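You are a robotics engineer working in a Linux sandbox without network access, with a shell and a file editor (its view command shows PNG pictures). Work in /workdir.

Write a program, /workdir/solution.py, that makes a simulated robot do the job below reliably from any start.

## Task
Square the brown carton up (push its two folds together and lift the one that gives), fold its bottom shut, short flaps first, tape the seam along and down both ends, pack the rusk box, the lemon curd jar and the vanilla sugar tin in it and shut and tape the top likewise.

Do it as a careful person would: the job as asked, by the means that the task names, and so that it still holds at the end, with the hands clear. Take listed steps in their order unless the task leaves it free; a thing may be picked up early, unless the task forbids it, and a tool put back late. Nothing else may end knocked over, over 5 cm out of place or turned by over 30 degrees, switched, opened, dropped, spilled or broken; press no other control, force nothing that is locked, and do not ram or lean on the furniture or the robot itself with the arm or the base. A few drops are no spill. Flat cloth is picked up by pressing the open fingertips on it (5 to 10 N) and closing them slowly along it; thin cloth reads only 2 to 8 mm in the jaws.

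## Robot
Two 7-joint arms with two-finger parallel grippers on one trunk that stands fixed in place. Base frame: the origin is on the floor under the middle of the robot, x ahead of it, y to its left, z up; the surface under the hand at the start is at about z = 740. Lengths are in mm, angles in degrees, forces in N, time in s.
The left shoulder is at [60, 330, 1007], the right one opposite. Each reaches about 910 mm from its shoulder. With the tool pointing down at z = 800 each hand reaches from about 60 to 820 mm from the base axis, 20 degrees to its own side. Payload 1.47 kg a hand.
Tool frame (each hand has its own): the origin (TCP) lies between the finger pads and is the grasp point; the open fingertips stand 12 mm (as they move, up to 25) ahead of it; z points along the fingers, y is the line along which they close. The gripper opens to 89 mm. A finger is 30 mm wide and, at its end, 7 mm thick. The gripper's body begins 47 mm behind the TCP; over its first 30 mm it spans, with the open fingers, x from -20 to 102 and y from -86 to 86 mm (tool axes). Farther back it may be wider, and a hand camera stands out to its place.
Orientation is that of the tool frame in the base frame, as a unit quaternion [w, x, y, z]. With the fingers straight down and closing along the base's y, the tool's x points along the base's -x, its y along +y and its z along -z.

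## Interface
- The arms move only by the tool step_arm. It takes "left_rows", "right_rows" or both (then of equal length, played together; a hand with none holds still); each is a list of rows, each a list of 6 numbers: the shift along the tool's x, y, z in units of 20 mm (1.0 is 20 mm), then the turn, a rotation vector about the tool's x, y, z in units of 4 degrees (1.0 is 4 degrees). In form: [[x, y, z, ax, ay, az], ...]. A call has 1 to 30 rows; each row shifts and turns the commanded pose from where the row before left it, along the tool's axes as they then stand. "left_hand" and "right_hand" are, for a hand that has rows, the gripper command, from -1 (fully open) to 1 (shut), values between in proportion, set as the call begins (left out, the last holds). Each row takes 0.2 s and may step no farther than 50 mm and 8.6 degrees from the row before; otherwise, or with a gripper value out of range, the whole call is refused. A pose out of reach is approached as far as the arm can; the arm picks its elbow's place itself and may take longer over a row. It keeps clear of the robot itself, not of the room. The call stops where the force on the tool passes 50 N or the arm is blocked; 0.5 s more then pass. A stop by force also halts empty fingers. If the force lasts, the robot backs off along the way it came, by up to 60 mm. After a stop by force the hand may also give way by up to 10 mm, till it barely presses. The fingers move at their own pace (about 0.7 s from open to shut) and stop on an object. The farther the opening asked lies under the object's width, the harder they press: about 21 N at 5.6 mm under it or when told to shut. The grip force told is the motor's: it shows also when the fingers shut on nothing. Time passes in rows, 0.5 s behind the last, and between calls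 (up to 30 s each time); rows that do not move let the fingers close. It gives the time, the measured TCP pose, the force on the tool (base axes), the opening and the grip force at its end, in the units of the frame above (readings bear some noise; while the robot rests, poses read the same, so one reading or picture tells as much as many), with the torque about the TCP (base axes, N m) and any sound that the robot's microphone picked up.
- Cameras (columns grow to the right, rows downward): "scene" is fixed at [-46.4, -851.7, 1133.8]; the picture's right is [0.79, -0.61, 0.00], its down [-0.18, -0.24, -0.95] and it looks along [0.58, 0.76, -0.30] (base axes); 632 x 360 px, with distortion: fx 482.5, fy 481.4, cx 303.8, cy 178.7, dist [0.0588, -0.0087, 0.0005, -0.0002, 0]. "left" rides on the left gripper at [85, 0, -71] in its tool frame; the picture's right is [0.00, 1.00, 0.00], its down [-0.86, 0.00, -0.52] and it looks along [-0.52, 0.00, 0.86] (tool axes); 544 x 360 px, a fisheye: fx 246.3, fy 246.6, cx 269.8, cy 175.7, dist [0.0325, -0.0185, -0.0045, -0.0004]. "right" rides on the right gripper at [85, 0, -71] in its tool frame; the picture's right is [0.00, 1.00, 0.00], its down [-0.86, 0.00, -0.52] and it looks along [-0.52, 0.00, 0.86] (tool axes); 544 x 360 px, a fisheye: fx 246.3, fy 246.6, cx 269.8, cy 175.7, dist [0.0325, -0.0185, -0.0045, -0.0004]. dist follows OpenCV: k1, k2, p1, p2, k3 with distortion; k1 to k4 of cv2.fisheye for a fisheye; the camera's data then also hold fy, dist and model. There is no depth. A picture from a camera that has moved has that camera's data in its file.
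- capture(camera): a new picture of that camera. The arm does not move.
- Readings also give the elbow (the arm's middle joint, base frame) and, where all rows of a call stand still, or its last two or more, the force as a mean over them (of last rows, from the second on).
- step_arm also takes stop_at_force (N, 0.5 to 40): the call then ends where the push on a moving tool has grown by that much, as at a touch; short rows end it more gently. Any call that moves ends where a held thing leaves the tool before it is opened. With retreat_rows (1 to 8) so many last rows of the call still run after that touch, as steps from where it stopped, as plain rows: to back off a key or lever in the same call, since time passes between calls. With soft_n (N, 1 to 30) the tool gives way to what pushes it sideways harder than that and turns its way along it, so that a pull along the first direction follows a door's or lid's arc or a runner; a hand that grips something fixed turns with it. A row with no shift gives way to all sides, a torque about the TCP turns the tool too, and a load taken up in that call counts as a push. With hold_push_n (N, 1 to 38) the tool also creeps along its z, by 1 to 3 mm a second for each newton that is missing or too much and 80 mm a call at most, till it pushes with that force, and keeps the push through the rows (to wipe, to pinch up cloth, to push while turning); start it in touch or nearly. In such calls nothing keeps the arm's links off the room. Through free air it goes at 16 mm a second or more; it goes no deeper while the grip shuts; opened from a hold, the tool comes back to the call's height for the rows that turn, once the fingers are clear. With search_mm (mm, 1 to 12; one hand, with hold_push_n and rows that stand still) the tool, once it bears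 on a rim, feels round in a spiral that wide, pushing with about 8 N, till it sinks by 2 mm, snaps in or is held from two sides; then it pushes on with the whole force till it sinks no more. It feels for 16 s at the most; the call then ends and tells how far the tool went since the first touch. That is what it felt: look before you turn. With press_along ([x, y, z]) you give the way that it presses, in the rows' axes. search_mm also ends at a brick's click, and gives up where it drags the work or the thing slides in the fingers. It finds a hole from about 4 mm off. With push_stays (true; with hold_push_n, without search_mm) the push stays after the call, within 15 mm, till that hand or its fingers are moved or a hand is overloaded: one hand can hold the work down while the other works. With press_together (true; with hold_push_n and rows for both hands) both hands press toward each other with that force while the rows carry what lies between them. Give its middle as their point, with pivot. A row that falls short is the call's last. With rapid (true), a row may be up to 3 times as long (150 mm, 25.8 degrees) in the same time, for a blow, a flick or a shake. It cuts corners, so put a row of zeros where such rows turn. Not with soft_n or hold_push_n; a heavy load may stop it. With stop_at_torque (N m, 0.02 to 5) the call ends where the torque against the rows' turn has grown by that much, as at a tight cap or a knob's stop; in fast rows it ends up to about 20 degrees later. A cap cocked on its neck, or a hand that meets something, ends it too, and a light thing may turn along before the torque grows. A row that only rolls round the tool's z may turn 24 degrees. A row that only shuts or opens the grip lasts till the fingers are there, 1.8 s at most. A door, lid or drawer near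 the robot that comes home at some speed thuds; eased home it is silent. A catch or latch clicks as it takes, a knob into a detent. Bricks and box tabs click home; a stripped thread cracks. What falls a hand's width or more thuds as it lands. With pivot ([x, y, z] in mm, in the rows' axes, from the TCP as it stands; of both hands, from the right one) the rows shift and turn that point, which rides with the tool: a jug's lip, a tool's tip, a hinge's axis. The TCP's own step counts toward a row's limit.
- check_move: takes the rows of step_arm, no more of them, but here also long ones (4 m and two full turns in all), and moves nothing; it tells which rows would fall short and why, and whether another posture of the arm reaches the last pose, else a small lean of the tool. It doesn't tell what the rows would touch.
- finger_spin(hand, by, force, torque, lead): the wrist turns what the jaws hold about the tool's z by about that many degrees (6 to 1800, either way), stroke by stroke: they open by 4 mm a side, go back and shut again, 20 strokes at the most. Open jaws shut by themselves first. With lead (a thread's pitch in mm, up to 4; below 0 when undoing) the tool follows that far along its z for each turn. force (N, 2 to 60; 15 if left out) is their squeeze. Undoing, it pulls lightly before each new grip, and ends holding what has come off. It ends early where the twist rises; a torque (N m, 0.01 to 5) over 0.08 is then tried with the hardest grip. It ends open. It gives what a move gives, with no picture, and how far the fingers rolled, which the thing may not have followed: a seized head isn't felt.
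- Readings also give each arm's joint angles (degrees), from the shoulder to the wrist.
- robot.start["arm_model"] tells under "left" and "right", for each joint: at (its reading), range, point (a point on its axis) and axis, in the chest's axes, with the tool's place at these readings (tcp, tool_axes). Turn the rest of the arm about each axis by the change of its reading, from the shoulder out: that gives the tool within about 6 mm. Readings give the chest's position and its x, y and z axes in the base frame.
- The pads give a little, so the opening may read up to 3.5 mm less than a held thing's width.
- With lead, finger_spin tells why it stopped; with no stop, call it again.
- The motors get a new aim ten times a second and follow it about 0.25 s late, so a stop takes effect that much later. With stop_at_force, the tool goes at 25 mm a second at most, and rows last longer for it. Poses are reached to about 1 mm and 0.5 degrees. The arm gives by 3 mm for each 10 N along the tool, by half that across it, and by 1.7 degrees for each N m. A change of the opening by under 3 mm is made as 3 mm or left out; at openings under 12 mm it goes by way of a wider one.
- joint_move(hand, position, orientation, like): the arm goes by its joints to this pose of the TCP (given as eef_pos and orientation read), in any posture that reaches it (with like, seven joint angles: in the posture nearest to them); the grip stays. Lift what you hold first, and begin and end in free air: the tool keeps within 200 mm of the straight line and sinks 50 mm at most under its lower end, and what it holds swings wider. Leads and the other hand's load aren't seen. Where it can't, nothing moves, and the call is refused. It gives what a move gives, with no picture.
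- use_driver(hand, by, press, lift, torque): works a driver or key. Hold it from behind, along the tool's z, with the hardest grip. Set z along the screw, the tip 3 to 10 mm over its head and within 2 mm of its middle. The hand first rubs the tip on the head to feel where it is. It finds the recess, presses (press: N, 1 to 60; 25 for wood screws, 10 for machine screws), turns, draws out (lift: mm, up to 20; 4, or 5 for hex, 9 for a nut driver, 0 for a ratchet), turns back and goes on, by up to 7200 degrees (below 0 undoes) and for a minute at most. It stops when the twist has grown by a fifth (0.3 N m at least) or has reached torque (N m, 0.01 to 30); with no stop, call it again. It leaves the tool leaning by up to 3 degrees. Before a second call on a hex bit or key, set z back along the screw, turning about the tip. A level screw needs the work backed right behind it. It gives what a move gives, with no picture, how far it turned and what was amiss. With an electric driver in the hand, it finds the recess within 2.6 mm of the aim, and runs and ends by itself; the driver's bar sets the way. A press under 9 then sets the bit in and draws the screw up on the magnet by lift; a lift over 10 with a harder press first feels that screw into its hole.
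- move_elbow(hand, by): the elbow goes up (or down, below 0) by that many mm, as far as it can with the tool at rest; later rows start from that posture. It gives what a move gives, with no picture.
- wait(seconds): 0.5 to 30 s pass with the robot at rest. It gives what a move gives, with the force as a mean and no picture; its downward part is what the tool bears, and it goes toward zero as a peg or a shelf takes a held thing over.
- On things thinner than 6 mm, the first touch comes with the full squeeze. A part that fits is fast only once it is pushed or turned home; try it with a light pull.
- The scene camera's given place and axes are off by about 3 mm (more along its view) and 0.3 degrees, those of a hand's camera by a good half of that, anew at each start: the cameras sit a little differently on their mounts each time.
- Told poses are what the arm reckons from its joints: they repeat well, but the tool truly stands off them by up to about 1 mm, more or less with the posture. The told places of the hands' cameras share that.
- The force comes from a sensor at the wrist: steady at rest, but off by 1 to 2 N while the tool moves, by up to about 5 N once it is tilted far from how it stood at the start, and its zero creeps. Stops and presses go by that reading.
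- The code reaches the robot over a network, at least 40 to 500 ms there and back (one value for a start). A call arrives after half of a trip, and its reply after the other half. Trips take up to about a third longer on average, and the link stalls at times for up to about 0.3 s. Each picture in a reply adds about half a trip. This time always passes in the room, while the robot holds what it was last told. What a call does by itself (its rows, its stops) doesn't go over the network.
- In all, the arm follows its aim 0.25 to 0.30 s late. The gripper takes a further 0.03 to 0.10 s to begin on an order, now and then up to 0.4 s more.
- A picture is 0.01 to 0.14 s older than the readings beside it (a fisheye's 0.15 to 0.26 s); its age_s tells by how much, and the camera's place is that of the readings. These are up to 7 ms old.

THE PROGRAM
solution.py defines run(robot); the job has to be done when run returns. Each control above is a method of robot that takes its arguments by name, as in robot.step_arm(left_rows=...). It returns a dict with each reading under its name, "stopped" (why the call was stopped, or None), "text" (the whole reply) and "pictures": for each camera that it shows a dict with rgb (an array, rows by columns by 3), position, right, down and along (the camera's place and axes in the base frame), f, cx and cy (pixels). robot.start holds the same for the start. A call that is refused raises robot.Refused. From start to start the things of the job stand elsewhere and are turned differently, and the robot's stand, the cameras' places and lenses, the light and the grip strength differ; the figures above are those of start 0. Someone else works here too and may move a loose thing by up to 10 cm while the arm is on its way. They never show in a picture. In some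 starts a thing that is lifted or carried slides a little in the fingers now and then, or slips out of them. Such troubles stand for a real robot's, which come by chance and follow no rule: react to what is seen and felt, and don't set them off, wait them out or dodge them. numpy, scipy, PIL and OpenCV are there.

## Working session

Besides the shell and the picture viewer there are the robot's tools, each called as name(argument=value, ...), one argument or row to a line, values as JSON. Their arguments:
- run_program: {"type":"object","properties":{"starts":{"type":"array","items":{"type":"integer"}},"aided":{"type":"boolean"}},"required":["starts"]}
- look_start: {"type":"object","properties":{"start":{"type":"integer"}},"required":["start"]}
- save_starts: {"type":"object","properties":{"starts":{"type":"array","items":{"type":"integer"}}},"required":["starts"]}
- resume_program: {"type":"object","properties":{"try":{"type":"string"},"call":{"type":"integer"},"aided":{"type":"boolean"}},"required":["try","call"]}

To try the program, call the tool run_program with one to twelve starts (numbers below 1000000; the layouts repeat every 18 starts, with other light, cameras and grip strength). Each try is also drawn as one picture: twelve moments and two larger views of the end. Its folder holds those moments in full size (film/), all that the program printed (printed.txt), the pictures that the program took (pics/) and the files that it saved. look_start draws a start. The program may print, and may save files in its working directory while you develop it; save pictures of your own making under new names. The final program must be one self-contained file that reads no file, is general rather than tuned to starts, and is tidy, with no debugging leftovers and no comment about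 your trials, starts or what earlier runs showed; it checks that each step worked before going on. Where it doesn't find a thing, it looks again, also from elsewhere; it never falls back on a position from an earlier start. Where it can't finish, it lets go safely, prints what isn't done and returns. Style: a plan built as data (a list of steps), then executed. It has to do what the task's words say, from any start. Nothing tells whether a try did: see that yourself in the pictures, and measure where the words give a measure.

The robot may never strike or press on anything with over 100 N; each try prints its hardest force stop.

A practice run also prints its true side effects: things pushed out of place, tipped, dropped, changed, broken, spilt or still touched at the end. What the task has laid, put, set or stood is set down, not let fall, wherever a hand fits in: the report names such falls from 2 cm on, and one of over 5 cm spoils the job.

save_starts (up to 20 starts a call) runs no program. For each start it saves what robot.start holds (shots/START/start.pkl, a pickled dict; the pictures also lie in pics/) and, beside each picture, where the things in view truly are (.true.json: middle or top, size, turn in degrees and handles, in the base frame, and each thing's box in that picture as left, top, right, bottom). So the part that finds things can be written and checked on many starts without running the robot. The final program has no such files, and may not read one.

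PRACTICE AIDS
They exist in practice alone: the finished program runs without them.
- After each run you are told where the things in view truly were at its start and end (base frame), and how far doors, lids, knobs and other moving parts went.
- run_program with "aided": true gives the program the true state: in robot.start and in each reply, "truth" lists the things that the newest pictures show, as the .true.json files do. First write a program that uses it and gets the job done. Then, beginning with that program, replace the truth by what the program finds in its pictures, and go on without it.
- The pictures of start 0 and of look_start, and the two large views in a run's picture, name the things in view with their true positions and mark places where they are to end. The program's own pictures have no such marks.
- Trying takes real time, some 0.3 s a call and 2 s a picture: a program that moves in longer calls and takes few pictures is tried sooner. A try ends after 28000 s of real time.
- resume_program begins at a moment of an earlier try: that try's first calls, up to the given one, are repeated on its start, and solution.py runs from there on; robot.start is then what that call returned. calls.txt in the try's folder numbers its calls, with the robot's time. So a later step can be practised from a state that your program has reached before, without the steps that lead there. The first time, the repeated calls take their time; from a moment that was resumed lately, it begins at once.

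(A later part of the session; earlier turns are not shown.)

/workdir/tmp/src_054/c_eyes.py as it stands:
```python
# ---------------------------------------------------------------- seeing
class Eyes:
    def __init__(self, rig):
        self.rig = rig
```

```bash
cd /workdir && cat src/c_eyes.py
```

```text
# ---------------------------------------------------------------- outlines

# colours as log(red / green) and log(green / blue) against white, and how far they may stray
BROWN, RED, GOLD = (0.25, 0.40, 0.36), (0.78, 0.12, 0.32), (0.17, 0.72, 0.30)
BLUE, WHITE, ORANGE = (-0.45, -0.32, 0.38), (0.01, 0.05, 0.14), (0.52, 0.40, 0.22)
AMBER = (0.34, 0.58, 0.5)
HUE, WOOD_HUE = np.float32([1, -0.6]), 0.06
LIDS = {'lemon curd jar': (25., GOLD), 'vanilla sugar tin': (28., BLUE)}
SAMPLES = (np.arange(3) + 0.5) / 3


def line(a, b, outward, colour, piece=36.):
    """An edge in short pieces of three points, each with the way out of the thing and the colour within."""
    count = max(1, round(np.linalg.norm(np.subtract(b, a)) / piece))
    share = (np.arange(count)[:, None] + SAMPLES)[..., None] / count
    points = a + share * np.subtract(b, a)
    return np.concatenate([points, np.broadcast_to([*outward, *colour], (count, 3, 6))], axis=-1)


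def arc(middle, radius, colour, first=0., last=360., count=12):
    angles = first + (last - first) * (np.arange(count)[:, None] + SAMPLES) / count
    outward = np.stack([cos(angles), sin(angles), 0 * angles], axis=-1)
    return np.concatenate([middle + radius * outward, outward, np.broadcast_to(colour, outward.shape)], axis=-1)


def rectangle(left, right, near, far, z, colour, piece=36., skew=0.):
    def corner(u, v):
        return u + v * sin(skew), v, z
    return [line(corner(left, v), corner(right, v), side * Y, colour, piece) for v, side in ((near, -1), (far, 1))] + [
        line(corner(u, near), corner(u, far), side * X, colour, piece) for u, side in ((left, -1), (right, 1))]


def flat_outline(angle=2.):
    """The carton lying on its front wall, its side walls raised by the angle."""
    left, z = -HALF_U + 2 * HALF_V * cos(angle), 3 + 2 * HALF_V * sin(angle)
    right = left + 2 * HALF_U
    edges = [line((u, -ON_FLAPS, h), (u, ON_FLAPS, h), side * X, BROWN, 42) for u, h, side in ((-HALF_U, 5, -1), (right + 2, z - 2, 1))]
    for side in (-1, 1):
        v = side * ON_FLAPS
        edges += [line((-HALF_U, v, 5), (left, v, z), side * Y, BROWN, 48), line((left, v, z), (right, v, z), side * Y, BROWN, 44)]
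    return edges


def lying_outline(far):
    return rectangle(-HALF_U - 1, HALF_U + 1, -ON_FLAPS, far - 1, FACE, BROWN)


def shut_outline(skew=0.):
    return rectangle(-HALF_U, HALF_U, -FACE + 1.5, FACE - 1.5, ON_BOTTOM, BROWN, 26, skew)


def open_outline(skew=0., left=0., right=0., long=0., uneven=0.):
    """The upper flaps of an upright carton, folded in by the given angles."""
    def on_short(side, radius, v):
        angle = left if side < 0 else right
        return (side * (HALF_U - radius * sin(angle) + CARD * cos(angle)) + v * sin(skew), v,
                SHORT_HINGE + radius * cos(angle) + CARD * sin(angle))

    def on_long(side, radius, u):
        angle = long + side * uneven
        return (u + side * HALF_V * sin(skew), side * (HALF_V - radius * sin(angle) + CARD * max(0, cos(2 * angle))),
                LONG_HINGE + radius * cos(angle))
    shorts_in, edges = max(left, right) > 30, []
    for side in (-1, 1):
        inward = -side if long > 25 else side
        edges.append(line(on_long(side, FLAP, -HALF_U), on_long(side, FLAP, HALF_U), inward * Y, BROWN))
        if abs(long) > 25:
            edges.append(line(on_long(side, 0, -HALF_U), on_long(side, 0, HALF_U), -inward * Y, BROWN))
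        if abs(long) > 25 or shorts_in:
            edges += [line(on_long(side, 0, u * HALF_U), on_long(side, FLAP, u * HALF_U), u * X, BROWN) for u in (-1, 1)]
        if long > 25:
            continue
        edges.append(line(on_short(side, FLAP, -HALF_V), on_short(side, FLAP, HALF_V), (-side if shorts_in else side) * X, BROWN, 30))
        if shorts_in:
            edges.append(line(*[(side * END + v * sin(skew), v, SHORT_HINGE) for v in (-HALF_V, HALF_V)], side * X, BROWN))
            edges += [line(on_short(side, 0, v * 74), on_short(side, FLAP, v * 74), v * Y, BROWN) for v in (-1, 1)]
    return edges


def tape_outline(end, aside=0.):
    """The edges of the tape down one end wall (end is -1 or 1) or along the seam (0)."""
    ends = ((end * END, ON_BOTTOM - 12), (end * END, ON_BOTTOM - 48)) if end else ((-HALF_U, ON_BOTTOM), (HALF_U, ON_BOTTOM))
    return [line(*[(u, aside + side * TAPE_WIDTH / 2, z) for u, z in ends], side * Y, AMBER, 18) for side in (-1, 1)]


def gun_outline(side=1, rise=0., pitch=0.):
    """The red hub and handle of the tape gun, with its open side up (1) or down (-1)."""
    hub = arc(HUB * [1, side, 1] + 26 * Z, 37, RED, *((0, 360, 12) if side > 0 else (-165, -15, 6)))
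    middle = side * HANDLE[1]
    pieces = np.concatenate([hub] + rectangle(-295, -165, middle - HANDLE_WIDTH / 2, middle + HANDLE_WIDTH / 2, 14, RED, 22))
    pieces[..., :3] = at(shift(HANDLE + rise * Z) @ turn(Y, pitch) @ shift(-HANDLE), pieces[..., :3])
    return [pieces]


def good_outline(name, rise=0.):
    length, width, height = GOODS[name]
    if name in LIDS:
        return [arc((height + rise) * Z, *LIDS[name])]
    return (rectangle(-length / 2, length / 2, -width / 2, width / 2, height + rise, ORANGE, 26)
            + rectangle(-47, 47, -19.5, 19.5, height + rise, WHITE, 20))


# A thing to look for: its outline, the outline's own figures (first value and range), the point to look at,
# how far it may be turned from where it is expected, and the share of the outline that has to show.
Sought = collections.namedtuple('Sought', 'name outline figures middle swing least')
Fit = collections.namedtuple('Fit', 'name pose figures score')

SKEW, UNEVEN, RIM = {'skew': (0, 5)}, {'uneven': (0, 5)}, (0, 0, ON_FLAPS - 10)
CARTON = {sought.name: sought for sought in (
    Sought('flat', flat_outline, {}, (75, 0, 20), 40, 0.42),
    Sought('half open', flat_outline, {'angle': (38, 32)}, (75, 0, 40), 24, 0.42),
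    Sought('squared', functools.partial(lying_outline, ON_FLAPS), {}, (0, 0, FACE + 40), 24, 0.42),
    Sought('on its side', functools.partial(lying_outline, ON_BOTTOM), {}, (0, -35, FACE), 24, 0.42),
    Sought('open', open_outline, {'skew': (0, 10), 'long': (0, 14)}, RIM, 24, 0.42),
    Sought('spread', open_outline, {**SKEW, 'long': (-52, 14), **UNEVEN}, (0, 0, ON_FLAPS), 24, 0.4),
    Sought('shorts in', open_outline, {'left': (72, 24), 'right': (72, 24), **SKEW, 'long': (0, 10), **UNEVEN}, RIM, 24, 0.42),
    Sought('ajar', open_outline, {'long': (54, 16), **UNEVEN, **SKEW}, RIM, 24, 0.42),
    Sought('held shut', shut_outline, SKEW, (70, 10, ON_BOTTOM), 8, 0.33),
    Sought('shut', shut_outline, SKEW, (0, 0, ON_BOTTOM), 24, 0.42))}
GUN = {side: Sought(name, functools.partial(gun_outline, side), {}, (-190, side * HANDLE[1], 14), 180, 0.6)
       for side, name in ((1, 'tape gun'), (-1, 'upturned tape gun'))}
WARES = {name: Sought(name, functools.partial(good_outline, name), {'rise': (0, 12)}, (0, 0, size[2]),
                      0 if name in LIDS else 90, 0.55) for name, size in GOODS.items()}
TAPE = {end: Sought('tape', functools.partial(tape_outline, end), {'aside': (0, 18)}, (0, 0, 0), 0, 0.35) for end in (-1, 0, 1)}


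# ---------------------------------------------------------------- seeing

class View:
    """A picture of a hand's camera, in which outlines are sought."""

    def __init__(self, picture):
        self.picture = picture
        self.axes = np.column_stack([picture[axis] for axis in ('right', 'down', 'along')]).astype(np.float32)
        rgb = picture['rgb'].astype(np.float32)
        white = np.log(np.median(rgb[-22:-4, 170:-170], axis=(0, 1)) + 2)
        rows, columns = np.indices(rgb.shape[:2]) - np.array([picture['cy'], picture['cx']])[:, None, None]
        free = (rows < 20 + np.clip(1.2 * (abs(columns) - 115), 0, 90)) & (np.hypot(rows, columns) < 262)
        self.layers = {}
        for blur in (1, 1.5, 2.5):
            r, g, b = np.moveaxis(np.log(cv2.GaussianBlur(rgb, (0, 0), blur) + 2) - white, -1, 0)
            self.layers[blur] = np.dstack([(r + g + b) / 3, r - g, g - b, free]).astype(np.float32)

    def sample(self, points, blur):
        """Brightness, two colour ratios and a share of being in view, at each of the points."""
        x, y, z = np.moveaxis((points - self.picture['position']).astype(np.float32) @ self.axes, -1, 0)
        aside = np.hypot(x, y) + 1e-6
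        angle = np.minimum(np.arctan2(aside, z), 1.4)
        scale = angle * np.polyval(np.float32([*self.picture['dist'][3::-1], 1]), angle * angle) / aside
        columns = np.float32(self.picture['cx'] + self.picture['f'] * x * scale).reshape(len(points), -1)
        rows = np.float32(self.picture['cy'] + self.picture['fy'] * y * scale).reshape(len(points), -1)
        return cv2.remap(self.layers[blur], columns, rows, cv2.INTER_LINEAR).reshape(*x.shape, 4)

    def support(self, pieces, base, places, span, blur):
        """For each place (x, y, yaw in the frame base) and each piece, how well the picture shows that edge."""
        c, s = cos(places[:, 2]), sin(places[:, 2])
        turns = base[:3, :3] @ np.moveaxis([[c, -s, 0 * c], [s, c, 0 * c], [0 * c, 0 * c, 1 + 0 * c]], -1, 0)
        origins = at(base, places * [1, 1, 0])
        sides = np.stack([pieces[..., :3] + way * span * pieces[..., 3:6] for way in (-1, 1)])
        points = sides.reshape(-1, 3) @ np.swapaxes(turns, 1, 2) + origins[:, None]
        seen = self.sample(points, blur).reshape(len(places), 2, -1, 3, 4).mean(3)
        inside, outside, colour = seen[:, 0], seen[:, 1], pieces[:, 0, 6:]
        step = outside - inside
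        hue = (step[..., 1:3] @ HUE) * np.sign(WOOD_HUE - colour[:, :2] @ HUE)
        contrast = (step[..., 0] / 0.35) ** 2 + (step[..., 2] / 0.15) ** 2 + (np.maximum(hue, 0) / 0.03) ** 2
        stray = np.linalg.norm(inside[..., 1:3] - colour[:, :2], axis=-1) / colour[:, 2]
        doubt = stray ** 4 + (np.minimum(hue, 0) / 0.035) ** 2
        return contrast / (contrast + 1) / (1 + doubt) * (np.minimum(inside[..., 3], outside[..., 3]) > 0.99)

    def find(self, sought, guess, reach, swing):
        """The best fit of the thing within reach mm and swing degrees of the guess, which has the benefit of the doubt."""
        middle = np.array([*sought.middle[:2], 0])
        base = guess @ shift(middle)

        def outline(figures):
            return np.concatenate(sought.outline(**figures)) - [*middle, 0, 0, 0, 0, 0, 0]

        figures = {name: first for name, (first, _) in sought.figures.items()}
        pieces = outline(figures)
        notch = 450 / np.linalg.norm(pieces[..., :2], axis=-1).max()
        shifts, turns = (step * np.arange(-int(far / step), int(far / step) + 1) for far, step in ((reach, 6.), (swing, notch)))
        places = np.stack(np.meshgrid(shifts, shifts, turns, indexing='ij'), axis=-1)
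        scores, likely, colour = np.zeros(places.shape[:3]), np.ones(places.shape[:2], bool), pieces[-1, 0, 6:]
        if reach and tuple(colour) != BROWN:
            seen = self.sample(at(base, places[:, :, 0] * [1, 1, 0] + sought.middle[2] * Z), 2.5)
            likely = np.linalg.norm(seen[..., 1:3] - colour[:2], axis=-1) < 1.3 * colour[2]
        for row in np.flatnonzero(likely.any(1)):
            tried = places[row, likely[row]].reshape(-1, 3)
            scores[row, likely[row]] = self.support(pieces, base, tried, 5, 2.5).mean(1).reshape(-1, len(turns))
        peaks = (scores == ndimage.maximum_filter(scores, 3)) & (scores > 0)
        seeds = [np.zeros(3), *places[peaks][np.argsort(-scores[peaks])[:5]]]
        moves = np.array(list(itertools.product((0, -1, 1), repeat=3))) * [2.5, 2.5, notch / 3 * (swing > 0)] * (reach > 0)
        fits = [self.refine(outline, sought.figures, base, seed, moves) for seed in seeds]
        place, figures, score = max(fits, key=lambda fit: fit[2] + 0.04 * (np.hypot(*fit[0][:2]) < 25))
        return Fit(sought.name, base @ frame(*place[:2], 0, place[2]) @ shift(-middle), figures, score)

    def refine(self, outline, ranges, base, place, moves):
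        figures = {name: first for name, (first, _) in ranges.items()}
        for share, span, blur in ((1, 4, 2.5), (0.5, 3, 1.5), (0.25, 2, 1), (0.1, 2, 1)):
            for name, (_, spread) in ranges.items():
                options = [{**figures, name: figures[name] + share ** 1.5 * spread * step} for step in np.linspace(-1, 1, 11)]
                figures = max(options, key=lambda option: self.support(outline(option), base, place[None], span, blur).mean())
            pieces = outline(figures)
            for _ in range(4):
                place = place + share * moves[self.support(pieces, base, place + share * moves, span, blur).mean(1).argmax()]
        return place, figures, float(self.support(pieces, base, place[None], 3, 1.5).mean())


class Eyes:
    """Takes the hands' cameras to where things can be seen from above."""

    STATIONS = {'left': [(460, 150), (430, 380), (600, 100)], 'right': [(450, -330), (450, -600), (680, -420)]}

    def __init__(self, rig):
        self.rig = rig
        self.last = None

    @staticmethod
    def above(point, heading=0., height=300.):
        return touching(downward(np.zeros(3), heading, 14, heading + 180), CAMERA, point + height * Z)

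    def over(self, station):
        return self.above(np.array([*station, TABLE]), 0, 430)

    def look(self, hand, tool=None):
        if tool is not None and max(gap(tool, self.rig.aim[hand])) > 6:
            self.rig.travel(max(tool[2, 3], 1030), **{hand: tool})
        self.last = View(self.rig.picture(hand))
        return self.last

    @staticmethod
    def best(view, options, guess, reach):
        """The option that shows best, and by how much it does what it has to."""
        for most in (24, 180):
            fits = [(view.find(sought, guess, reach, min(most, sought.swing)), sought) for sought in options]
            fit, sought = max(fits, key=lambda pair: pair[0].score / pair[1].least)
            if fit.score >= sought.least or sought.swing <= most:
                break
        return fit, sought, fit.score / sought.least

    def follow(self, hand, options, guess, heading=0.):
        """Looks down on where a thing is expected, goes after it if it lies elsewhere, and looks again if in doubt."""
        sought, offsets = options[0], [(0, 0, 300), (25, 40, 340), (-25, -40, 380)]
        for _ in range(5):
            x, y, height = offsets[0]
            point = at(guess, sought.middle) + [x, y, 0]
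            fit, found, sureness = self.best(self.look(hand, self.above(point, heading, height)), options, guess, 130)
            near = np.linalg.norm((at(fit.pose, found.middle) - point)[:2]) < 40 + np.hypot(x, y)
            if near and sureness >= 1:
                return fit
            if sureness >= 0.7 and not near:
                guess, sought = fit.pose, found
            elif not (offsets := offsets[1:]):
                break
        return None

    def search(self, hands, options, level, yaw):
        """Looks over the table for a thing that lies at that level."""
        for hand in hands:
            for station in self.STATIONS[hand]:
                guess = frame(*station, level, yaw) @ shift(*-np.array(options[0].middle[:2]), 0)
                fit, _, sureness = self.best(self.look(hand, self.over(station)), options, guess, 290)
                if 0.6 <= sureness < 1:
                    fit = self.follow(hand, options, fit.pose)
                if sureness >= 0.6 and fit:
                    return fit
        return None
```

```bash
cd /workdir && sed -n 1,300p src/d_job.py
```

```text
# ---------------------------------------------------------------- the job

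WORK_YAW = -97.
SHUT_TIP = np.array([[a * x, b * y, z] for x, y, z in ((15, 6, 24.6), (8, 12.5, 17))
                     for a in (1, -1) for b in (1, -1)])
CARRY_GRIP = pose(HANDLE, [sin(47), 0, -cos(47)], X)
DRAG_GRIP = pose(HANDLE, -Z, X)
SET_ROWS = 10
ASIDE = turn(Y, -28)

# how far the carton reaches from its frame: near, far, low and high
EXTENT = {'squared': (-ON_FLAPS, ON_FLAPS, -FACE, FACE), 'on its side': (-ON_FLAPS, ON_BOTTOM, -FACE, FACE),
          'shut': (-FACE, FACE, -ON_FLAPS, ON_BOTTOM)}

# where each good stands in the carton: u, v, the height of the floor, the tool's heading and its lean to that side
PLACES = {'rusk box': (0, 4, -LONG_HINGE, 90, -13), 'lemon curd jar': (71, -11, -SHORT_HINGE, 147, 17),
          'vanilla sugar tin': (-71, -11, -SHORT_HINGE, 33, 17)}


def on_flap(tool, hinge, outward, angle, radius, off=0., inside=False):
    """The shut fingertips, turned like tool, on a flap that is folded in by angle; in the carton's frame."""
    along = Z * cos(angle) - outward * sin(angle)
    normal = (outward * cos(angle) + Z * sin(angle)) * (-1 if inside else 1)
    tip = np.array([0, 0, tip_length(0)])
    depth = -(((SHUT_TIP - tip) @ tool[:3, :3].T) @ normal).min()
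    return touching(tool, tip, hinge + radius * along + normal * (depth + off + (0 if inside else CARD)))


class Job:
    def __init__(self, robot):
        self.rig = Rig(robot)
        self.eyes = Eyes(self.rig)
        self.flat = self.box = self.spot = self.hold = None
        self.gun = self.gun_home = self.in_hand = None
        self.opened, self.parked, self.folded = 0, False, False
        self.goods, self.packed = {}, set()

    # ---- looking round

    def survey(self):
        eyes = self.eyes
        self.rig.travel(1030, **{hand: eyes.over(eyes.STATIONS[hand][0]) for hand in HANDS})
        for name in GOODS:
            self.goods[name] = found(eyes.search(['left'], [WARES[name]], BOARD, 0), name).pose
        self.withdraw('left')
        self.flat = found(eyes.search(['right'], [CARTON['flat']], TABLE, -92), 'flat carton').pose
        self.gun = found(eyes.search(['right'], [GUN[1]], GUN_LEVEL, 0), 'tape gun').pose
        x = float(np.clip(self.flat[0, 3] - 80, 425, 440))
        self.spot = np.array([x, self.clear_of_goods(x, WORK_YAW, END + 125, -170.)])

    def clear_of_goods(self, x, yaw, distance, most):
        """The y, at most the given one, of a carton's middle that has all goods that far off its left."""
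        u = toward(yaw)
        return min([most] + [(T[:2, 3] @ u[:2] + distance - x * u[0]) / u[1] for T in self.goods.values()])

    def withdraw(self, *hands):
        goals = {hand: downward([400, -500 * SIDE[hand], 1030], 0) for hand in hands}
        if any(max(gap(goal, self.rig.aim[hand])) > 10 for hand, goal in goals.items()):
            self.rig.travel(1030, **goals)

    def see_carton(self, guess, *states):
        fit = self.eyes.follow('right', [CARTON[state] for state in states], guess, yaw_of(guess) + 90)
        require(fit, f'the carton is not seen {" or ".join(states)}')
        return fit

    def find_box(self, *states):
        rig = self.rig
        left = rig.aim['left']
        beside = at(inv(self.box), left[:3, 3])[0] + 260
        if beside > 0 and 'held shut' not in states:
            rig.move(left=shift(-beside * self.box[:3, 0] + max(0, 920 - left[2, 3]) * Z) @ left)
        fit = self.see_carton(self.box, *states)
        self.box = fit.pose
        return fit

    def feel(self, hand, place, direction, offset, wanted, free):
        """The offset along direction, a way in the carton's frame, at which the hand at place bears with that force."""
        direction = self.box[:3, :3] @ direction
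        for _ in range(12):
            self.rig.move(**{hand: shift(offset * direction) @ place}, speed=3, rest=2)
            felt = -(self.rig.force(hand) - free) @ direction
            if abs(felt - wanted) < 1.2:
                return offset
            offset += float(np.clip((wanted - felt) * 0.6, -3, 3))
        raise Trouble(f'the {hand} hand does not find the carton')

    # ---- the tape gun

    def find_gun(self):
        options = [GUN[1], GUN[-1]]
        heading = float(np.clip(wrap(yaw_of(self.gun), 180), -30, 30))
        fit = self.eyes.follow('right', options, self.gun, heading) or self.eyes.search(['right'], options, GUN_LEVEL, 0)
        self.gun = found(fit, 'tape gun').pose
        return fit

    def drag_gun(self, *way):
        rig = self.rig
        grip = self.gun @ DRAG_GRIP
        rig.travel(900, right=raised(grip, 60), grips={'right': 50})
        seen = self.eyes.look('right').find(GUN[1], self.gun, 12, 5)
        require(gap(seen.pose @ DRAG_GRIP, grip)[0] < 9 and seen.score > 0.2, 'the tape gun is no longer where it was')
        rig.move(right=grip, speed=15)
        rig.take('right', HANDLE_WIDTH, 0, 'handle of the tape gun')
        rig.move(right=[raised(T @ DRAG_GRIP, 1) for T in way], speed=15, swing=3)
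        self.gun = way[-1]
        rig.release('right', 45)
        rig.move(right=raised(rig.aim['right'], 60))

    def parking(self):
        return frame(735, at(self.gun_home, HUB)[1] - 25, GUN_LEVEL, 5) @ shift(-HUB)

    def park_gun(self):
        if self.parked:
            return
        require(self.find_gun().name == GUN[1].name, 'the tape gun lies upturned')
        if self.box is None:
            self.gun_home = self.gun
        self.drag_gun(shift(10, -20, 0) @ self.gun, self.parking())
        self.parked = True

    def return_gun(self):
        self.find_gun()
        room = at(inv(self.box) @ self.gun_home, HUB)[0] - END - 70
        home = shift(0, np.clip(room, -35, 0), 0) @ self.gun_home
        self.drag_gun(shift(60, -20, 0) @ home, home)

    def pick_gun(self):
        rig = self.rig
        self.parked = False
        require(self.find_gun().name == GUN[1].name and gap(self.gun, self.parking())[0] < 40, 'the tape gun is not at hand')
        grip = self.gun @ CARRY_GRIP
        rig.travel(880, right=raised(grip, 14), grips={'right': 44})
        require(rig.move(right=raised(grip, -9), speed=2, stop_at_force=4), 'the hand does not meet the tape gun')
        rig.take('right', HANDLE_WIDTH, 0, 'handle of the tape gun')
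        self.in_hand = inv(self.gun) @ rig.tool('right')
        self.check_grip()
        rig.move(right=raised(self.gun, 35) @ self.in_hand, speed=8)

    def check_grip(self):
        self.eyes.look('right')

    def put_gun_down(self):
        rig = self.rig
        self.gun = self.parking()
        rig.move(right=self.gun_swing()[::-1] + [raised(self.gun, 35) @ self.in_hand], speed=22, swing=5)
        self.check_grip()
        rig.move(right=raised(self.gun, -10) @ self.in_hand, speed=4, stop_at_force=5)
        rig.release('right', 44)
        rig.move(right=raised(rig.aim['right'], 70))
        self.in_hand, self.parked = None, True

    def gun_swing(self):
        """The way of the hand from above the lying gun to beside the carton, its wrist going straight."""
        first, last = raised(self.gun, 130) @ self.in_hand, self.roller(200, 40, 10, 20)
        return [between(first @ shift(WRIST), last @ shift(WRIST), s) @ shift(-WRIST) for s in np.linspace(0, 1, 7)]

    # ---- squaring up

    def slide_flat(self):
        rig = self.rig
        goal = frame(450, self.clear_of_goods(450, -90, HALF_U + 150, min(-130., self.flat[1, 3] - 15)), TABLE, -90)

        def hands(carton, height):
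            return {hand: carton @ touching(downward(np.zeros(3), 90, lean, 180), [0, 0, tip_length(0)], [u, 0, height])
                    for hand, u, lean in (('left', -60, 20), ('right', 205, 0))}
        for _ in range(3):
            fit = self.see_carton(self.flat, 'flat', *['half open'] * (self.opened > 0))
            self.flat, self.opened = fit.pose, fit.figures.get('angle', 0)
            way, angle = gap(self.flat, goal)
            if self.opened > 10 or way < 18 and angle < 6:
                return
            rig.travel(880, **hands(self.flat, 30), grips={'left': 0, 'right': 0})
            rig.move(**hands(self.flat, 2), speed=6, rest=1)
            aside = shift(0, -25, 0)
            stations = [hands(T, 2) for T in (aside @ self.flat, aside @ goal, goal)]
            rig.move(**{hand: [s[hand] for s in stations] for hand in HANDS}, speed=10, swing=2)
            rig.move(**hands(goal, 60), speed=15)
            rig.move(left=shift(0, 130, 100) @ rig.aim['left'])
            self.flat = goal
        raise Trouble('the flat carton does not slide to where there is room')

    def square_up(self):
        rig, C = self.rig, self.flat
        tip = tip_length(60)

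        def stop(u, lean, z=None):
            z = 30 * sin(lean) - 0.7 + 0.2 * (lean - 4) if z is None else z
            return C @ shift(u, 0, z) @ turn(Y, -lean) @ pose([-15, 0, tip], -Z, -X)

        def prop(angle, push=1.5):
            return stop(-HALF_U + 40 * cos(angle) - CARD * sin(angle) + push, max(10, angle - 63),
                        CARD + 40 * sin(angle) + CARD * cos(angle))

        def lifter(u, z, overhang):
            return C @ shift(u, 0, z) @ turn(Y, -overhang) @ pose([15, 0, tip - 10], -Z, -X)

        def presser(angle, lean, inward=0., down=0.):
            u, z = HALF_U + 1.5 + 2 * HALF_V * cos(angle), CARD + 2.5 + 2 * HALF_V * sin(angle)
            return C @ shift(u - inward, 0, z - down) @ turn(Y, lean) @ pose([0, 0, tip], -Z, -X)

        def fold(angle):
            return HALF_U + 2 * HALF_V * cos(angle) + CARD * sin(angle), CARD + 2 + 2 * HALF_V * sin(angle)

        def backing(angle, push=0.):
            return stop(-HALF_U + push - CARD * sin(angle), np.interp(angle, [55, 76], [4, 14]))

        def opening(angle):
            share = np.interp(angle, [9, 16, 32], [1, 0.55, 0.1])
            u, z = fold(angle)
            return backing(angle, 25 * share), lifter(u - 16 * share, z, np.interp(angle, [10, 40], [12, 0]))

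        def overfolding(angle):
            push = np.interp(angle, [32, 60, 68, 77, 90, 100, 130], [4, 2, 2.5, 6, 8, 7, 3])
            way = np.interp(angle, [60, 77], [angle / 2, 90])
            return presser(angle, np.interp(angle, [30, 62, 82, 100], [60, 50, 15, 0]), push * cos(way), push * sin(way))

        def both(pairs, **how):
            rig.move([pair[0] for pair in pairs], [pair[1] for pair in pairs], **how)

        def push_open():
            rig.travel(860, raised(stop(-118, 4), 3), lifter(268, 11, 12), grips={'left': 60, 'right': 60}, speed=30)
            rig.move(left=stop(-116, 4), speed=2)
            both([opening(2)], speed=2.5, rest=1)
            require(rig.force('right')[1] < -10, 'the folds of the carton are not between the hands')
            both([opening(a) for a in steps(2, 16, 1.8)], speed=2.5)
            both([opening(a) for a in steps(16, 34, 3.6)], speed=10, rest=2)
            if np.linalg.norm(rig.force('right')) > 9:
                both([opening(a) for a in steps(34, 2, 4)] + [(stop(-118, 4), lifter(268, 11, 12))], speed=8)
                raise Trouble('the carton did not open')
            self.opened = 33
            both([opening(a) for a in steps(34, 76, 6)], speed=10, rest=SET_ROWS)
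            both([(backing(a, 1), lifter(*fold(a), 0)) for a in steps(76, 14, 5)], speed=10)
            both([(backing(14, -2), lifter(285, 50, 0)), (backing(14, -2), lifter(280, 130, 0))], speed=20)

        if self.opened > 10:
            rig.travel(950, backing(14, -8), presser(self.opened + 12, 20), grips={'left': 60, 'right': 60}, speed=30)
        else:
            push_open()
        above = self.opened + 12
        both([(backing(14), presser(above, 20))], speed=20)
        rig.move(right=[presser(a, np.interp(a, [14, 45], [35, 20])) for a in steps(above, 14, 5)], speed=12)
        both([(backing(14, 2.5), overfolding(14))], speed=6, swing=5)
        both([(backing(a, 2.5), overfolding(a)) for a in steps(14, 77, 4)]
             + [(prop(a), overfolding(a)) for a in steps(77, 92, 3)], speed=8, rest=2)
        require(rig.force('right')[2] > 5, 'the fingers lost the fold of the carton')
        rig.move(left=[prop(92, -8), raised(prop(92, -25), 50), raised(prop(92, -140), 170)], speed=25)
        rig.move(right=[overfolding(a) for a in steps(92, 132, 4)], speed=9)
        for peak in range(136, 152, 3):
            rig.move(right=overfolding(peak), speed=4, rest=2)
            if rig.force('right')[2] > 9:
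                break
        require(rig.force('right')[2] > 3, 'the fingers lost the fold of the carton')
        rig.move(right=[overfolding(a) for a in (*[peak] * SET_ROWS, *steps(peak, 92, 4))], speed=9)
        rig.move(right=raised(rig.aim['right'], 20), speed=3)
        self.box = C @ shift(-10, 0, FACE)
        self.find_box('squared')

    # ---- turning the carton over

    def carry(self, end, corners, contact, stance):
        """Takes the carton between both hands, by its end walls, and sets it down with its frame at end."""
        rig, start = self.rig, self.box

        def hands(carton, off):
            poses = {}
            for hand, side in SIDE.items():
                slope, wrist = stance[hand]
                T = pose(np.zeros(3), [-side * cos(slope), 0, -sin(slope)], -Z)
                T = touching(T, [-15, 0, tip_length(45)], [side * (END + off), 0, 0])
                poses[hand] = carton @ shift(0, *contact) @ turn(X, wrist) @ T
            return poses

        def squeeze(carton):
            return (rig.force('right') - rig.force('left')) @ carton[:3, 0] / 2

        def lifted(s):
            T = between(start, end, s)
            return raised(T, TABLE + 10 - at(T, corners)[:, 2].min())

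        rig.travel(start[2, 3] + corners[:, 2].max() + 60, **hands(start, 32), grips={'left': 45, 'right': 45})
        rig.move(**hands(start, 18), speed=12, rest=2)
        free, off = squeeze(start), -4.
        for _ in range(5):
            rig.move(**hands(start, off), speed=3, rest=2)
            missing = 8 - (squeeze(start) - free)
            if abs(missing) < 1.2:
                break
            off -= float(np.clip(missing * 0.7, -3, 3))
        require(abs(missing) < 3, 'the carton is not between the hands')
        path = [hands(lifted(s), off) for s in np.linspace(0, 1, 16)]
        rig.move(**{hand: [p[hand] for p in path] for hand in HANDS}, speed=16, swing=6, rest=2)
        rig.move(**hands(raised(end, -0.5), off), speed=4, rest=1)
        rig.move(**{hand: [T, raised(T, 60)] for hand, T in hands(end, 22).items()}, speed=15)

    def roll(self, state, result, height, offset, contact, left, right):
        """Rolls the carton a quarter turn away from the robot; its middle ends that high and that far off its spot."""
        self.find_box(state)
        start, goal = self.box, frame(*(self.spot + offset), TABLE + height, WORK_YAW)
        self.carry(goal @ turn(X, -90), box_corners(*EXTENT[state]), contact, {'left': left, 'right': right})
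        self.box = goal
```

```bash
cd /workdir && sed -n 300,600p src/d_job.py && cat src/e_plan.py
```

```text
        self.box = goal
        try:
            self.find_box(result)
        except Trouble:
            self.box = start
            raise

    # ---- flaps

    def fold_short_flaps(self, peak):
        rig = self.rig
        F = self.find_box('open', 'shorts in').pose

        def tips(angles, off=0.):
            return {hand: [F @ on_flap(downward(np.zeros(3), 90 - 90 * side, np.interp(a, [110, 150], [15, 6]), 90 - 90 * side),
                                       np.array([side * HALF_U, 0, SHORT_HINGE]), side * X, a,
                                       np.interp(a, [110, 165], [52, 42]), off) for a in angles]
                    for hand, side in SIDE.items()}
        start = tips([0], 14)
        rig.travel(F[2, 3] + ON_FLAPS + 45, start['left'][0], start['right'][0], grips={'left': 0, 'right': 0})
        rig.move(**tips([0, *steps(0, peak, 8), *[peak] * SET_ROWS, *steps(peak, 55, 10)]), speed=9)
        rig.move(**{hand: shift(F[:3, :3] @ [side * 45, 0, 80]) @ rig.aim[hand] for hand, side in SIDE.items()}, speed=20)
        angles = self.find_box('shorts in').figures
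        require(min(angles['left'], angles['right']) > 48, 'a short flap is not folded in')

    def fold_long_flaps(self):
        rig = self.rig
        fit = self.find_box('shorts in', *['ajar', 'shut'] * self.folded)
        F, clear = fit.pose, fit.pose[2, 3] + ON_FLAPS + 45
        near_angle, far_angle = (fit.figures.get('long', 88) + side * fit.figures.get('uneven', 0) for side in (-1, 1))

        def fork(height):
            T = downward(np.zeros(3), 90, 12, 90)
            return F @ touching(T, [15, 0, tip_length(89)], [0, 48, SHORT_HINGE + height])

        def near_tool(angle):
            return ASIDE @ downward(np.zeros(3), -90, np.interp(angle, [0, 55], [12, 25]), -90)

        def near_face(angle, off=0., radius=47.):
            return F @ on_flap(near_tool(angle), np.array([-45, -HALF_V, LONG_HINGE]), -Y, angle, radius, off)

        def near(angle, bite=0.):
            if angle > 65:
                return near_face(angle, 0, np.interp(angle, [65, 73], [74, 47]))
            along, outer = Z * cos(angle) + Y * sin(angle), Z * sin(angle) - Y * cos(angle)
            edge = [-45, -HALF_V, LONG_HINGE] + (FLAP - bite * np.interp(angle, [35, 62], [1, 0])) * along + CARD * outer
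            return F @ touching(near_tool(angle), [0, 6, tip_length(0)], edge)

        def far(angle, off=0.):
            T = downward(np.zeros(3), 90, np.interp(angle, [0, 70], [12, 25]), 90)
            return F @ on_flap(T, np.array([88, HALF_V, LONG_HINGE]), Y, angle, np.interp(angle, [40, 90], [60, 55]), off)

        if fit.name == 'shorts in':
            rig.travel(clear, near(near_angle, -20), fork(50), grips={'left': 0, 'right': 89})
            free = rig.force('left')
            rig.move(near(near_angle, -3), fork(-5), speed=6, rest=1)
            bite = self.feel('left', near(near_angle), -Z, 2., 6, free)
            self.folded = True
            rig.move(left=[near(a, bite) for a in (*steps(near_angle, 65, 5), *steps(65, 73, 2), *steps(73, 90, 5))]
                     + [self.holder(-45, -42, -15)], speed=7, rest=2)
            require((rig.force('left') - free)[2] > 5, 'the first long flap did not go down')
            rig.move(right=fork(40), speed=10)
            rig.travel(clear, right=far(far_angle, 25), grips={'right': 0})
            rig.move(right=[far(a) for a in (far_angle, *steps(far_angle, 90, 8))] + [far(90, -8)], speed=9)
        else:
            angles = [min(near_angle, far_angle) - 5, *steps(min(near_angle, far_angle) - 5, 90, 6)]
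            rig.travel(clear, near_face(angles[0], 20), far(angles[0], 20), grips={'left': 0, 'right': 0})
            rig.move([near_face(a) for a in angles] + [self.holder(-45, -42, -15)], [far(a) for a in angles] + [far(90, -8)], speed=7)
        self.hold = self.holder(35, -6, -9, 30)
        rig.move(left=[self.holder(-45, -42, -2), self.holder(35, -6, 0, 30), self.hold], speed=6, rest=1)
        rig.move(right=shift(F[:3, :3] @ [30, 30, 70]) @ rig.aim['right'], speed=12)

    def holder(self, u, v, height, lean=25.):
        """The left hand with its fingertips' lower edge that high above the shut flaps."""
        T = ASIDE @ downward(np.zeros(3), -90, lean, -90)
        return self.box @ touching(T, [15, 6, tip_length(0)], [u, v, ON_BOTTOM + height])

    def spread_long_flaps(self):
        """Bends the long top flaps outward, which makes room for the hand."""
        if self.find_box('open', 'spread').name == 'open':
            self.bend_long_flaps(0, -97, -40)
        self.folded = False
        self.find_box('spread')

    def raise_long_flaps(self):
        """Bends them back until they stand about upright, but not in the short flaps' way."""
        for peak in (4, 16, 28, 36):
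            angle = self.find_box('spread', 'open').figures['long']
            if -16 < angle < 4:
                return
            if angle < 0:
                self.bend_long_flaps(angle + 5, peak, -18)
            else:
                self.bend_long_flaps(angle, -20 - peak / 2, 0)
        raise Trouble('the long flaps do not stand upright')

    def bend_long_flaps(self, first, peak, last):
        """Pushes both long flaps at once from the first angle to the peak, and lets them spring back to the last."""
        rig, F = self.rig, self.box

        def tip(side, angle, off):
            T = (ASIDE if side < 0 else np.eye(4)) @ downward(np.zeros(3), 0, 15, 90 * side)
            hinge = np.array([-25, side * HALF_V, LONG_HINGE])
            if peak < first:
                return on_flap(T, hinge, side * Y, angle, 62, off, inside=True)
            edge = hinge + FLAP * (Z * cos(angle) - side * Y * sin(angle)) + side * (CARD + off) * Y
            return touching(T, [0, 12.5 * side, tip_length(0) - 16], edge)

        def tips(angles, off=0.):
            return {hand: [F @ tip(side, a, off) for a in angles] for hand, side in SIDE.items()}
        start = tips([first], 9 if peak < first else 22)
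        for hand in ('right', 'left'):
            rig.travel(F[2, 3] + ON_FLAPS + 45, **{hand: start[hand][0]}, grips={hand: 0})
        rig.move(**tips([first, *steps(first, peak, 8), *[peak] * SET_ROWS, *steps(peak, last, 10)]), speed=9)
        rig.move(**{hand: raised(rig.aim[hand], 70) for hand in HANDS}, speed=20)

    # ---- taping

    def roller(self, u, height, tilt, v=0.):
        """The hand that holds the roller at u and that high above the shut flaps, the handle tilted ahead.

        Beside the seam the gun leans back over it, which keeps the wrist in reach."""
        gun = pose(np.zeros(3), Y, -Z * cos(tilt) - X * sin(tilt))
        return self.box @ shift(u, v, ON_BOTTOM + height) @ turn(X, v / 8) @ gun @ self.in_hand

    def lay_tape(self):
        rig = self.rig
        self.find_box('held shut')
        self.pick_gun()
        wall, top = END + ROLLER, ROLLER
        rig.move(right=self.gun_swing() + [self.roller(150, 30, 10, 72), self.roller(-50, 30, 10, 72),
                                           self.roller(-wall - 30, 20, 12, 20)], speed=24, swing=5)
        rig.move(left=self.hold, right=self.roller(-wall - 14, -FIRST_LEG, 8), speed=12, rest=2)
        rig.settle('right')
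        self.check_grip()
        free = rig.force('right')
        start = -wall + self.feel('right', self.roller(-wall, -FIRST_LEG, 8), X, -2., 4.5, free)
        rig.move(right=[self.roller(start, 19, 8), self.roller(-END + 8, 19, 10), self.roller(-END + 10, 9, 10)], speed=4)
        level = top - self.feel('right', self.roller(-END + 12, top, 10), -Z, 5., 8, free)
        rig.move(left=[raised(self.hold, 18), self.holder(-20, -68, 8, 32), self.holder(-20, -68, -7, 32)], speed=10)
        rig.move(right=[self.roller(20, level, 25), self.roller(END - 10, level - 2, 52)], speed=7, swing=3)
        rig.move(right=[self.roller(wall, level - 2, 52), self.roller(wall + 5, level - 6, 52), self.roller(wall + 4, -22, 52)],
                 speed=3)
        finish = wall - self.feel('right', self.roller(wall, -22, 52), -X, 0., 4.5, free)
        rig.move(right=self.roller(finish, -LAST_LEG, 52), speed=4, rest=2)
        for tilt in (38, 33):
            rig.move(right=self.roller(finish, -LAST_LEG, tilt), swing=2, rest=2)

    def leave_tape(self):
        rig = self.rig
        wall = END + ROLLER
        rig.move(right=[self.roller(wall + 40, -LAST_LEG, 36), self.roller(wall + 60, 0, 20)], speed=8, swing=4, rest=2)
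        rig.move(left=[self.holder(-20, -68, 10, 32), self.holder(-150, -66, 110)], speed=20)
        self.put_gun_down()

    def check_tape(self):
        F = self.find_box('shut').pose
        seen = {0: self.eyes.last}
        tools = {hand: self.eyes.above(at(F, side * 270, 0, ON_BOTTOM), yaw_of(F) + 90, 200) for hand, side in SIDE.items()}
        self.rig.travel(F[2, 3] + ON_BOTTOM + 110, **tools)
        seen.update({side: self.eyes.look(hand) for hand, side in SIDE.items()})
        for end, where in ((0, 'along the seam'), (-1, 'down the left end'), (1, 'down the right end')):
            require(seen[end].find(TAPE[end], F, 0, 0).score > TAPE[end].least, f'there is no tape {where}')

    # ---- packing

    def inside(self, name):
        """Where the last look into the carton shows the good, if it does."""
        u, v, floor, heading, _ = PLACES[name]
        fit = self.eyes.last.find(WARES[name], self.box @ frame(u, v, floor, heading), 170, WARES[name].swing)
        u, v, _ = at(inv(self.box), fit.pose[:3, 3])
        return fit.pose if fit.score > 0.8 * WARES[name].least and abs(u) < HALF_U and abs(v) < HALF_V else None

    def find_good(self, name):
        hands = sorted(HANDS, key=lambda hand: abs(self.goods[name][1, 3] + 60 - SHOULDER[hand][1]))
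        self.withdraw(hands[1])
        fit = self.eyes.follow(hands[0], [WARES[name]], self.goods[name])
        if not fit:
            self.withdraw(hands[0])
            fit = self.eyes.search(hands, [WARES[name]], BOARD, 0)
        self.note_good(found(fit, name))

    def note_good(self, fit):
        level = min((TABLE, BOARD), key=lambda z: abs(fit.pose[2, 3] + fit.figures['rise'] - z))
        self.goods[fit.name] = frame(*fit.pose[:2, 3], level, yaw_of(fit.pose))

    def choose_grip(self, name, hand, grip, place):
        """The cost of taking the good with that hand, and the good's frame turned the best way for it."""
        good = self.goods[name]
        others = [T for other, T in self.goods.items() if other != name and other not in self.packed]

        def cost(T):
            fingers = at(T, [[0, 44, 0], [0, -44, 0]])
            room = min([50] + [np.linalg.norm(p - other[:3, 3]) for p in fingers for other in others])
            body = at(inv(self.box) @ T @ grip, HAND_BALLS[:, :3])
            spare = np.linalg.norm(np.maximum(abs(body) - [END, FACE + 60, ON_FLAPS], 0), axis=1) - HAND_BALLS[:, 3]
            room = min(room, spare.min() + 25)
            return (max(-40, *(strain(hand, P @ grip) for P in (T, raised(T, 150), raised(place, 150))))
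                    + 2 * (50 - room) + max(0, at(T, 130, 0, 0)[0] - 600) / 3 + gap(T, place)[1] / 30)
        turns = np.arange(0, 360, 15 if name in LIDS else 180)
        return min(((cost(T), T) for T in (good @ turn(Z, yaw) for yaw in turns)), key=lambda option: option[0])

    def reach_for(self, name, grip, place):
        """Brings a hand over a good that stands outside the carton. Tells which hand, and the good's frame."""
        rig, clear = self.rig, self.box[2, 3] + ON_FLAPS + 70
        hand = min(HANDS, key=lambda hand: self.choose_grip(name, hand, grip, place)[0])
        self.withdraw('right' if hand == 'left' else 'left')
        T = self.choose_grip(name, hand, grip, place)[1]
        rig.travel(clear, **{hand: raised(T @ grip, 85)}, grips={hand: GOODS[name][1] + 20})
        fit = self.eyes.look(hand).find(WARES[name], self.goods[name], 18, min(12, WARES[name].swing))
        require(fit.score > 0.8 * WARES[name].least, f'the {name} is no longer where it was')
        aimed = self.goods[name]
        self.note_good(fit)
        return hand, self.goods[name] @ inv(aimed) @ T

    def pack(self, name):
        rig = self.rig
        F = self.find_box('spread').pose
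        u, v, floor, heading, lean = PLACES[name]
        place, width = F @ frame(u, v, floor, heading), GOODS[name][1]
        grip = downward([0 if name in LIDS else 4, 0, 28], 0, lean, 0) @ shift(0, 0, -16)
        fallen = self.inside(name)
        if fallen is None:
            self.find_good(name)
            hand, T = self.reach_for(name, grip, place)
            rig.move(**{hand: raised(T @ grip, 35)}, speed=20)
        else:
            hand, T = 'right', fallen @ turn(Z, 180 * (gap(fallen, place)[1] > 90))
            self.withdraw('left')
            rig.travel(F[2, 3] + ON_FLAPS + 65, right=raised(T @ grip, 150), grips={hand: width + 12})
        require(not rig.move(**{hand: T @ grip}, speed=5, stop_at_force=6), f'the fingers do not get round the {name}')
        rig.take(hand, width - 1, width - 9, name)
        try:
            rig.travel(F[2, 3] + ON_FLAPS + 65, **{hand: raised(place @ grip, 150)}, speed=25)
            rig.move(**{hand: raised(place @ grip, 25)}, speed=12)
            rig.move(**{hand: raised(place @ grip, -8)}, speed=3, stop_at_force=3)
        finally:
            self.goods[name] = frame(*rig.aim[hand][:2, 3], BOARD, 0)
        rig.release(hand, width + 6)
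        rig.move(**{hand: raised(rig.aim[hand], 160)}, speed=15)
        self.find_box('spread')
        require(self.inside(name) is not None, f'the {name} is not seen in the carton')
        self.packed.add(name)

    # ---- when a step has gone wrong

    def let_go(self):
        """Sets down what the hands hold and takes them out of the way."""
        rig = self.rig
        rig.settle(*HANDS)
        if 'right' not in rig.holds and self.in_hand is not None:
            self.gun, self.in_hand = frame(*at(rig.aim['right'] @ inv(self.in_hand), HUB)[:2], GUN_LEVEL, 0) @ shift(-HUB), None
        free = [hand for hand in HANDS if hand not in rig.holds]
        if free:
            backed = {hand: rig.aim[hand] @ shift(0, 0, -15) for hand in free}
            rig.move(**{hand: [T, raised(T, max(0, 1000 - T[2, 3]))] for hand, T in backed.items()}, speed=20)
        for hand in list(rig.holds):
            if self.in_hand is not None:
                rig.move(right=raised(rig.aim[hand], max(0, self.roller(0, 40, 10)[2, 3] - rig.aim[hand][2, 3])), speed=15)
                self.put_gun_down()
                continue
            rig.move(**{hand: raised(rig.aim[hand], TABLE + 30 - rig.aim[hand][2, 3])}, speed=5, stop_at_force=4)
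            rig.release(hand, rig.width(hand) + 12)
            rig.move(**{hand: raised(rig.aim[hand], 1000 - rig.aim[hand][2, 3])}, speed=20)
        for hand in HANDS:
            self.withdraw(hand)


def found(fit, name):
    require(fit, f'the {name} is nowhere to be seen')
    return fit


def box_corners(near, far, low, high):
    return np.array(list(itertools.product((-END, END), (near, far), (low, high))))


# ---------------------------------------------------------------- the plan

# A step: what it is for, the method that does it, its arguments, and the step to go on from if it fails.
Step = collections.namedtuple('Step', 'what action arguments fallback', defaults=((), 0))
TRIES = 5


def shut_and_tape(side, short_peak):
    return [
        Step(f'fold the short {side} flaps', Job.fold_short_flaps, (short_peak,)),
        Step('have the tape gun at hand', Job.park_gun),
        Step(f'fold the long {side} flaps', Job.fold_long_flaps),
        Step(f'tape the {side} seam and both ends', Job.lay_tape, fallback=-2),
        Step('put the tape gun down', Job.leave_tape, fallback=1),
        Step('have the tape gun out of the way', Job.park_gun),
        Step(f'check the tape on the {side}', Job.check_tape, fallback=-4)]


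PLAN = [
    Step('find the things', Job.survey),
    Step('move the tape gun out of the way', Job.park_gun),
    Step('slide the flat carton to where there is room', Job.slide_flat),
    Step('square the carton up', Job.square_up, fallback=-1),
    Step('stand the carton bottom up', Job.roll, ('squared', 'open', ON_FLAPS, (0, 0), (0, 38), (31, 52), (32, 45))),
    *shut_and_tape('bottom', 145),
    Step('lay the carton on its side', Job.roll, ('shut', 'on its side', FACE, (40, -10), (-38, 0), (36, 47), (32, 20))),
    Step('stand the carton on its bottom', Job.roll, ('on its side', 'open', ON_BOTTOM, (0, 0), (-29, 38), (49, 50), (38, 50))),
    Step('spread the long top flaps', Job.spread_long_flaps),
    *[Step(f'pack the {name}', Job.pack, (name,)) for name in GOODS],
    Step('raise the long top flaps', Job.raise_long_flaps),
    *shut_and_tape('top', 122),
    Step('put the tape gun back', Job.return_gun),
    Step('take the hands clear', Job.withdraw, HANDS)]


def execute(job, plan, refusal, index=0):
    """Works through the steps. Returns those that are left undone."""
    failures = collections.Counter()
    while index < len(plan):
        step = plan[index]
        try:
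            step.action(job, *step.arguments)
            index += 1
        except (Trouble, refusal) as trouble:
            print(f'Could not {step.what}: {trouble}.')
            failures[index] += 1
            for _ in range(3):
                try:
                    job.let_go()
                    break
                except (Trouble, refusal) as further:
                    print(f'While letting go: {further}.')
            if failures[index] >= TRIES:
                return plan[index:]
            index += step.fallback
    return []


def run(robot):
    undone = execute(Job(robot), PLAN, robot.Refused)
    print('Not done: ' + '; '.join(step.what for step in undone) + '.' if undone else 'The carton is packed, shut and taped.')
```

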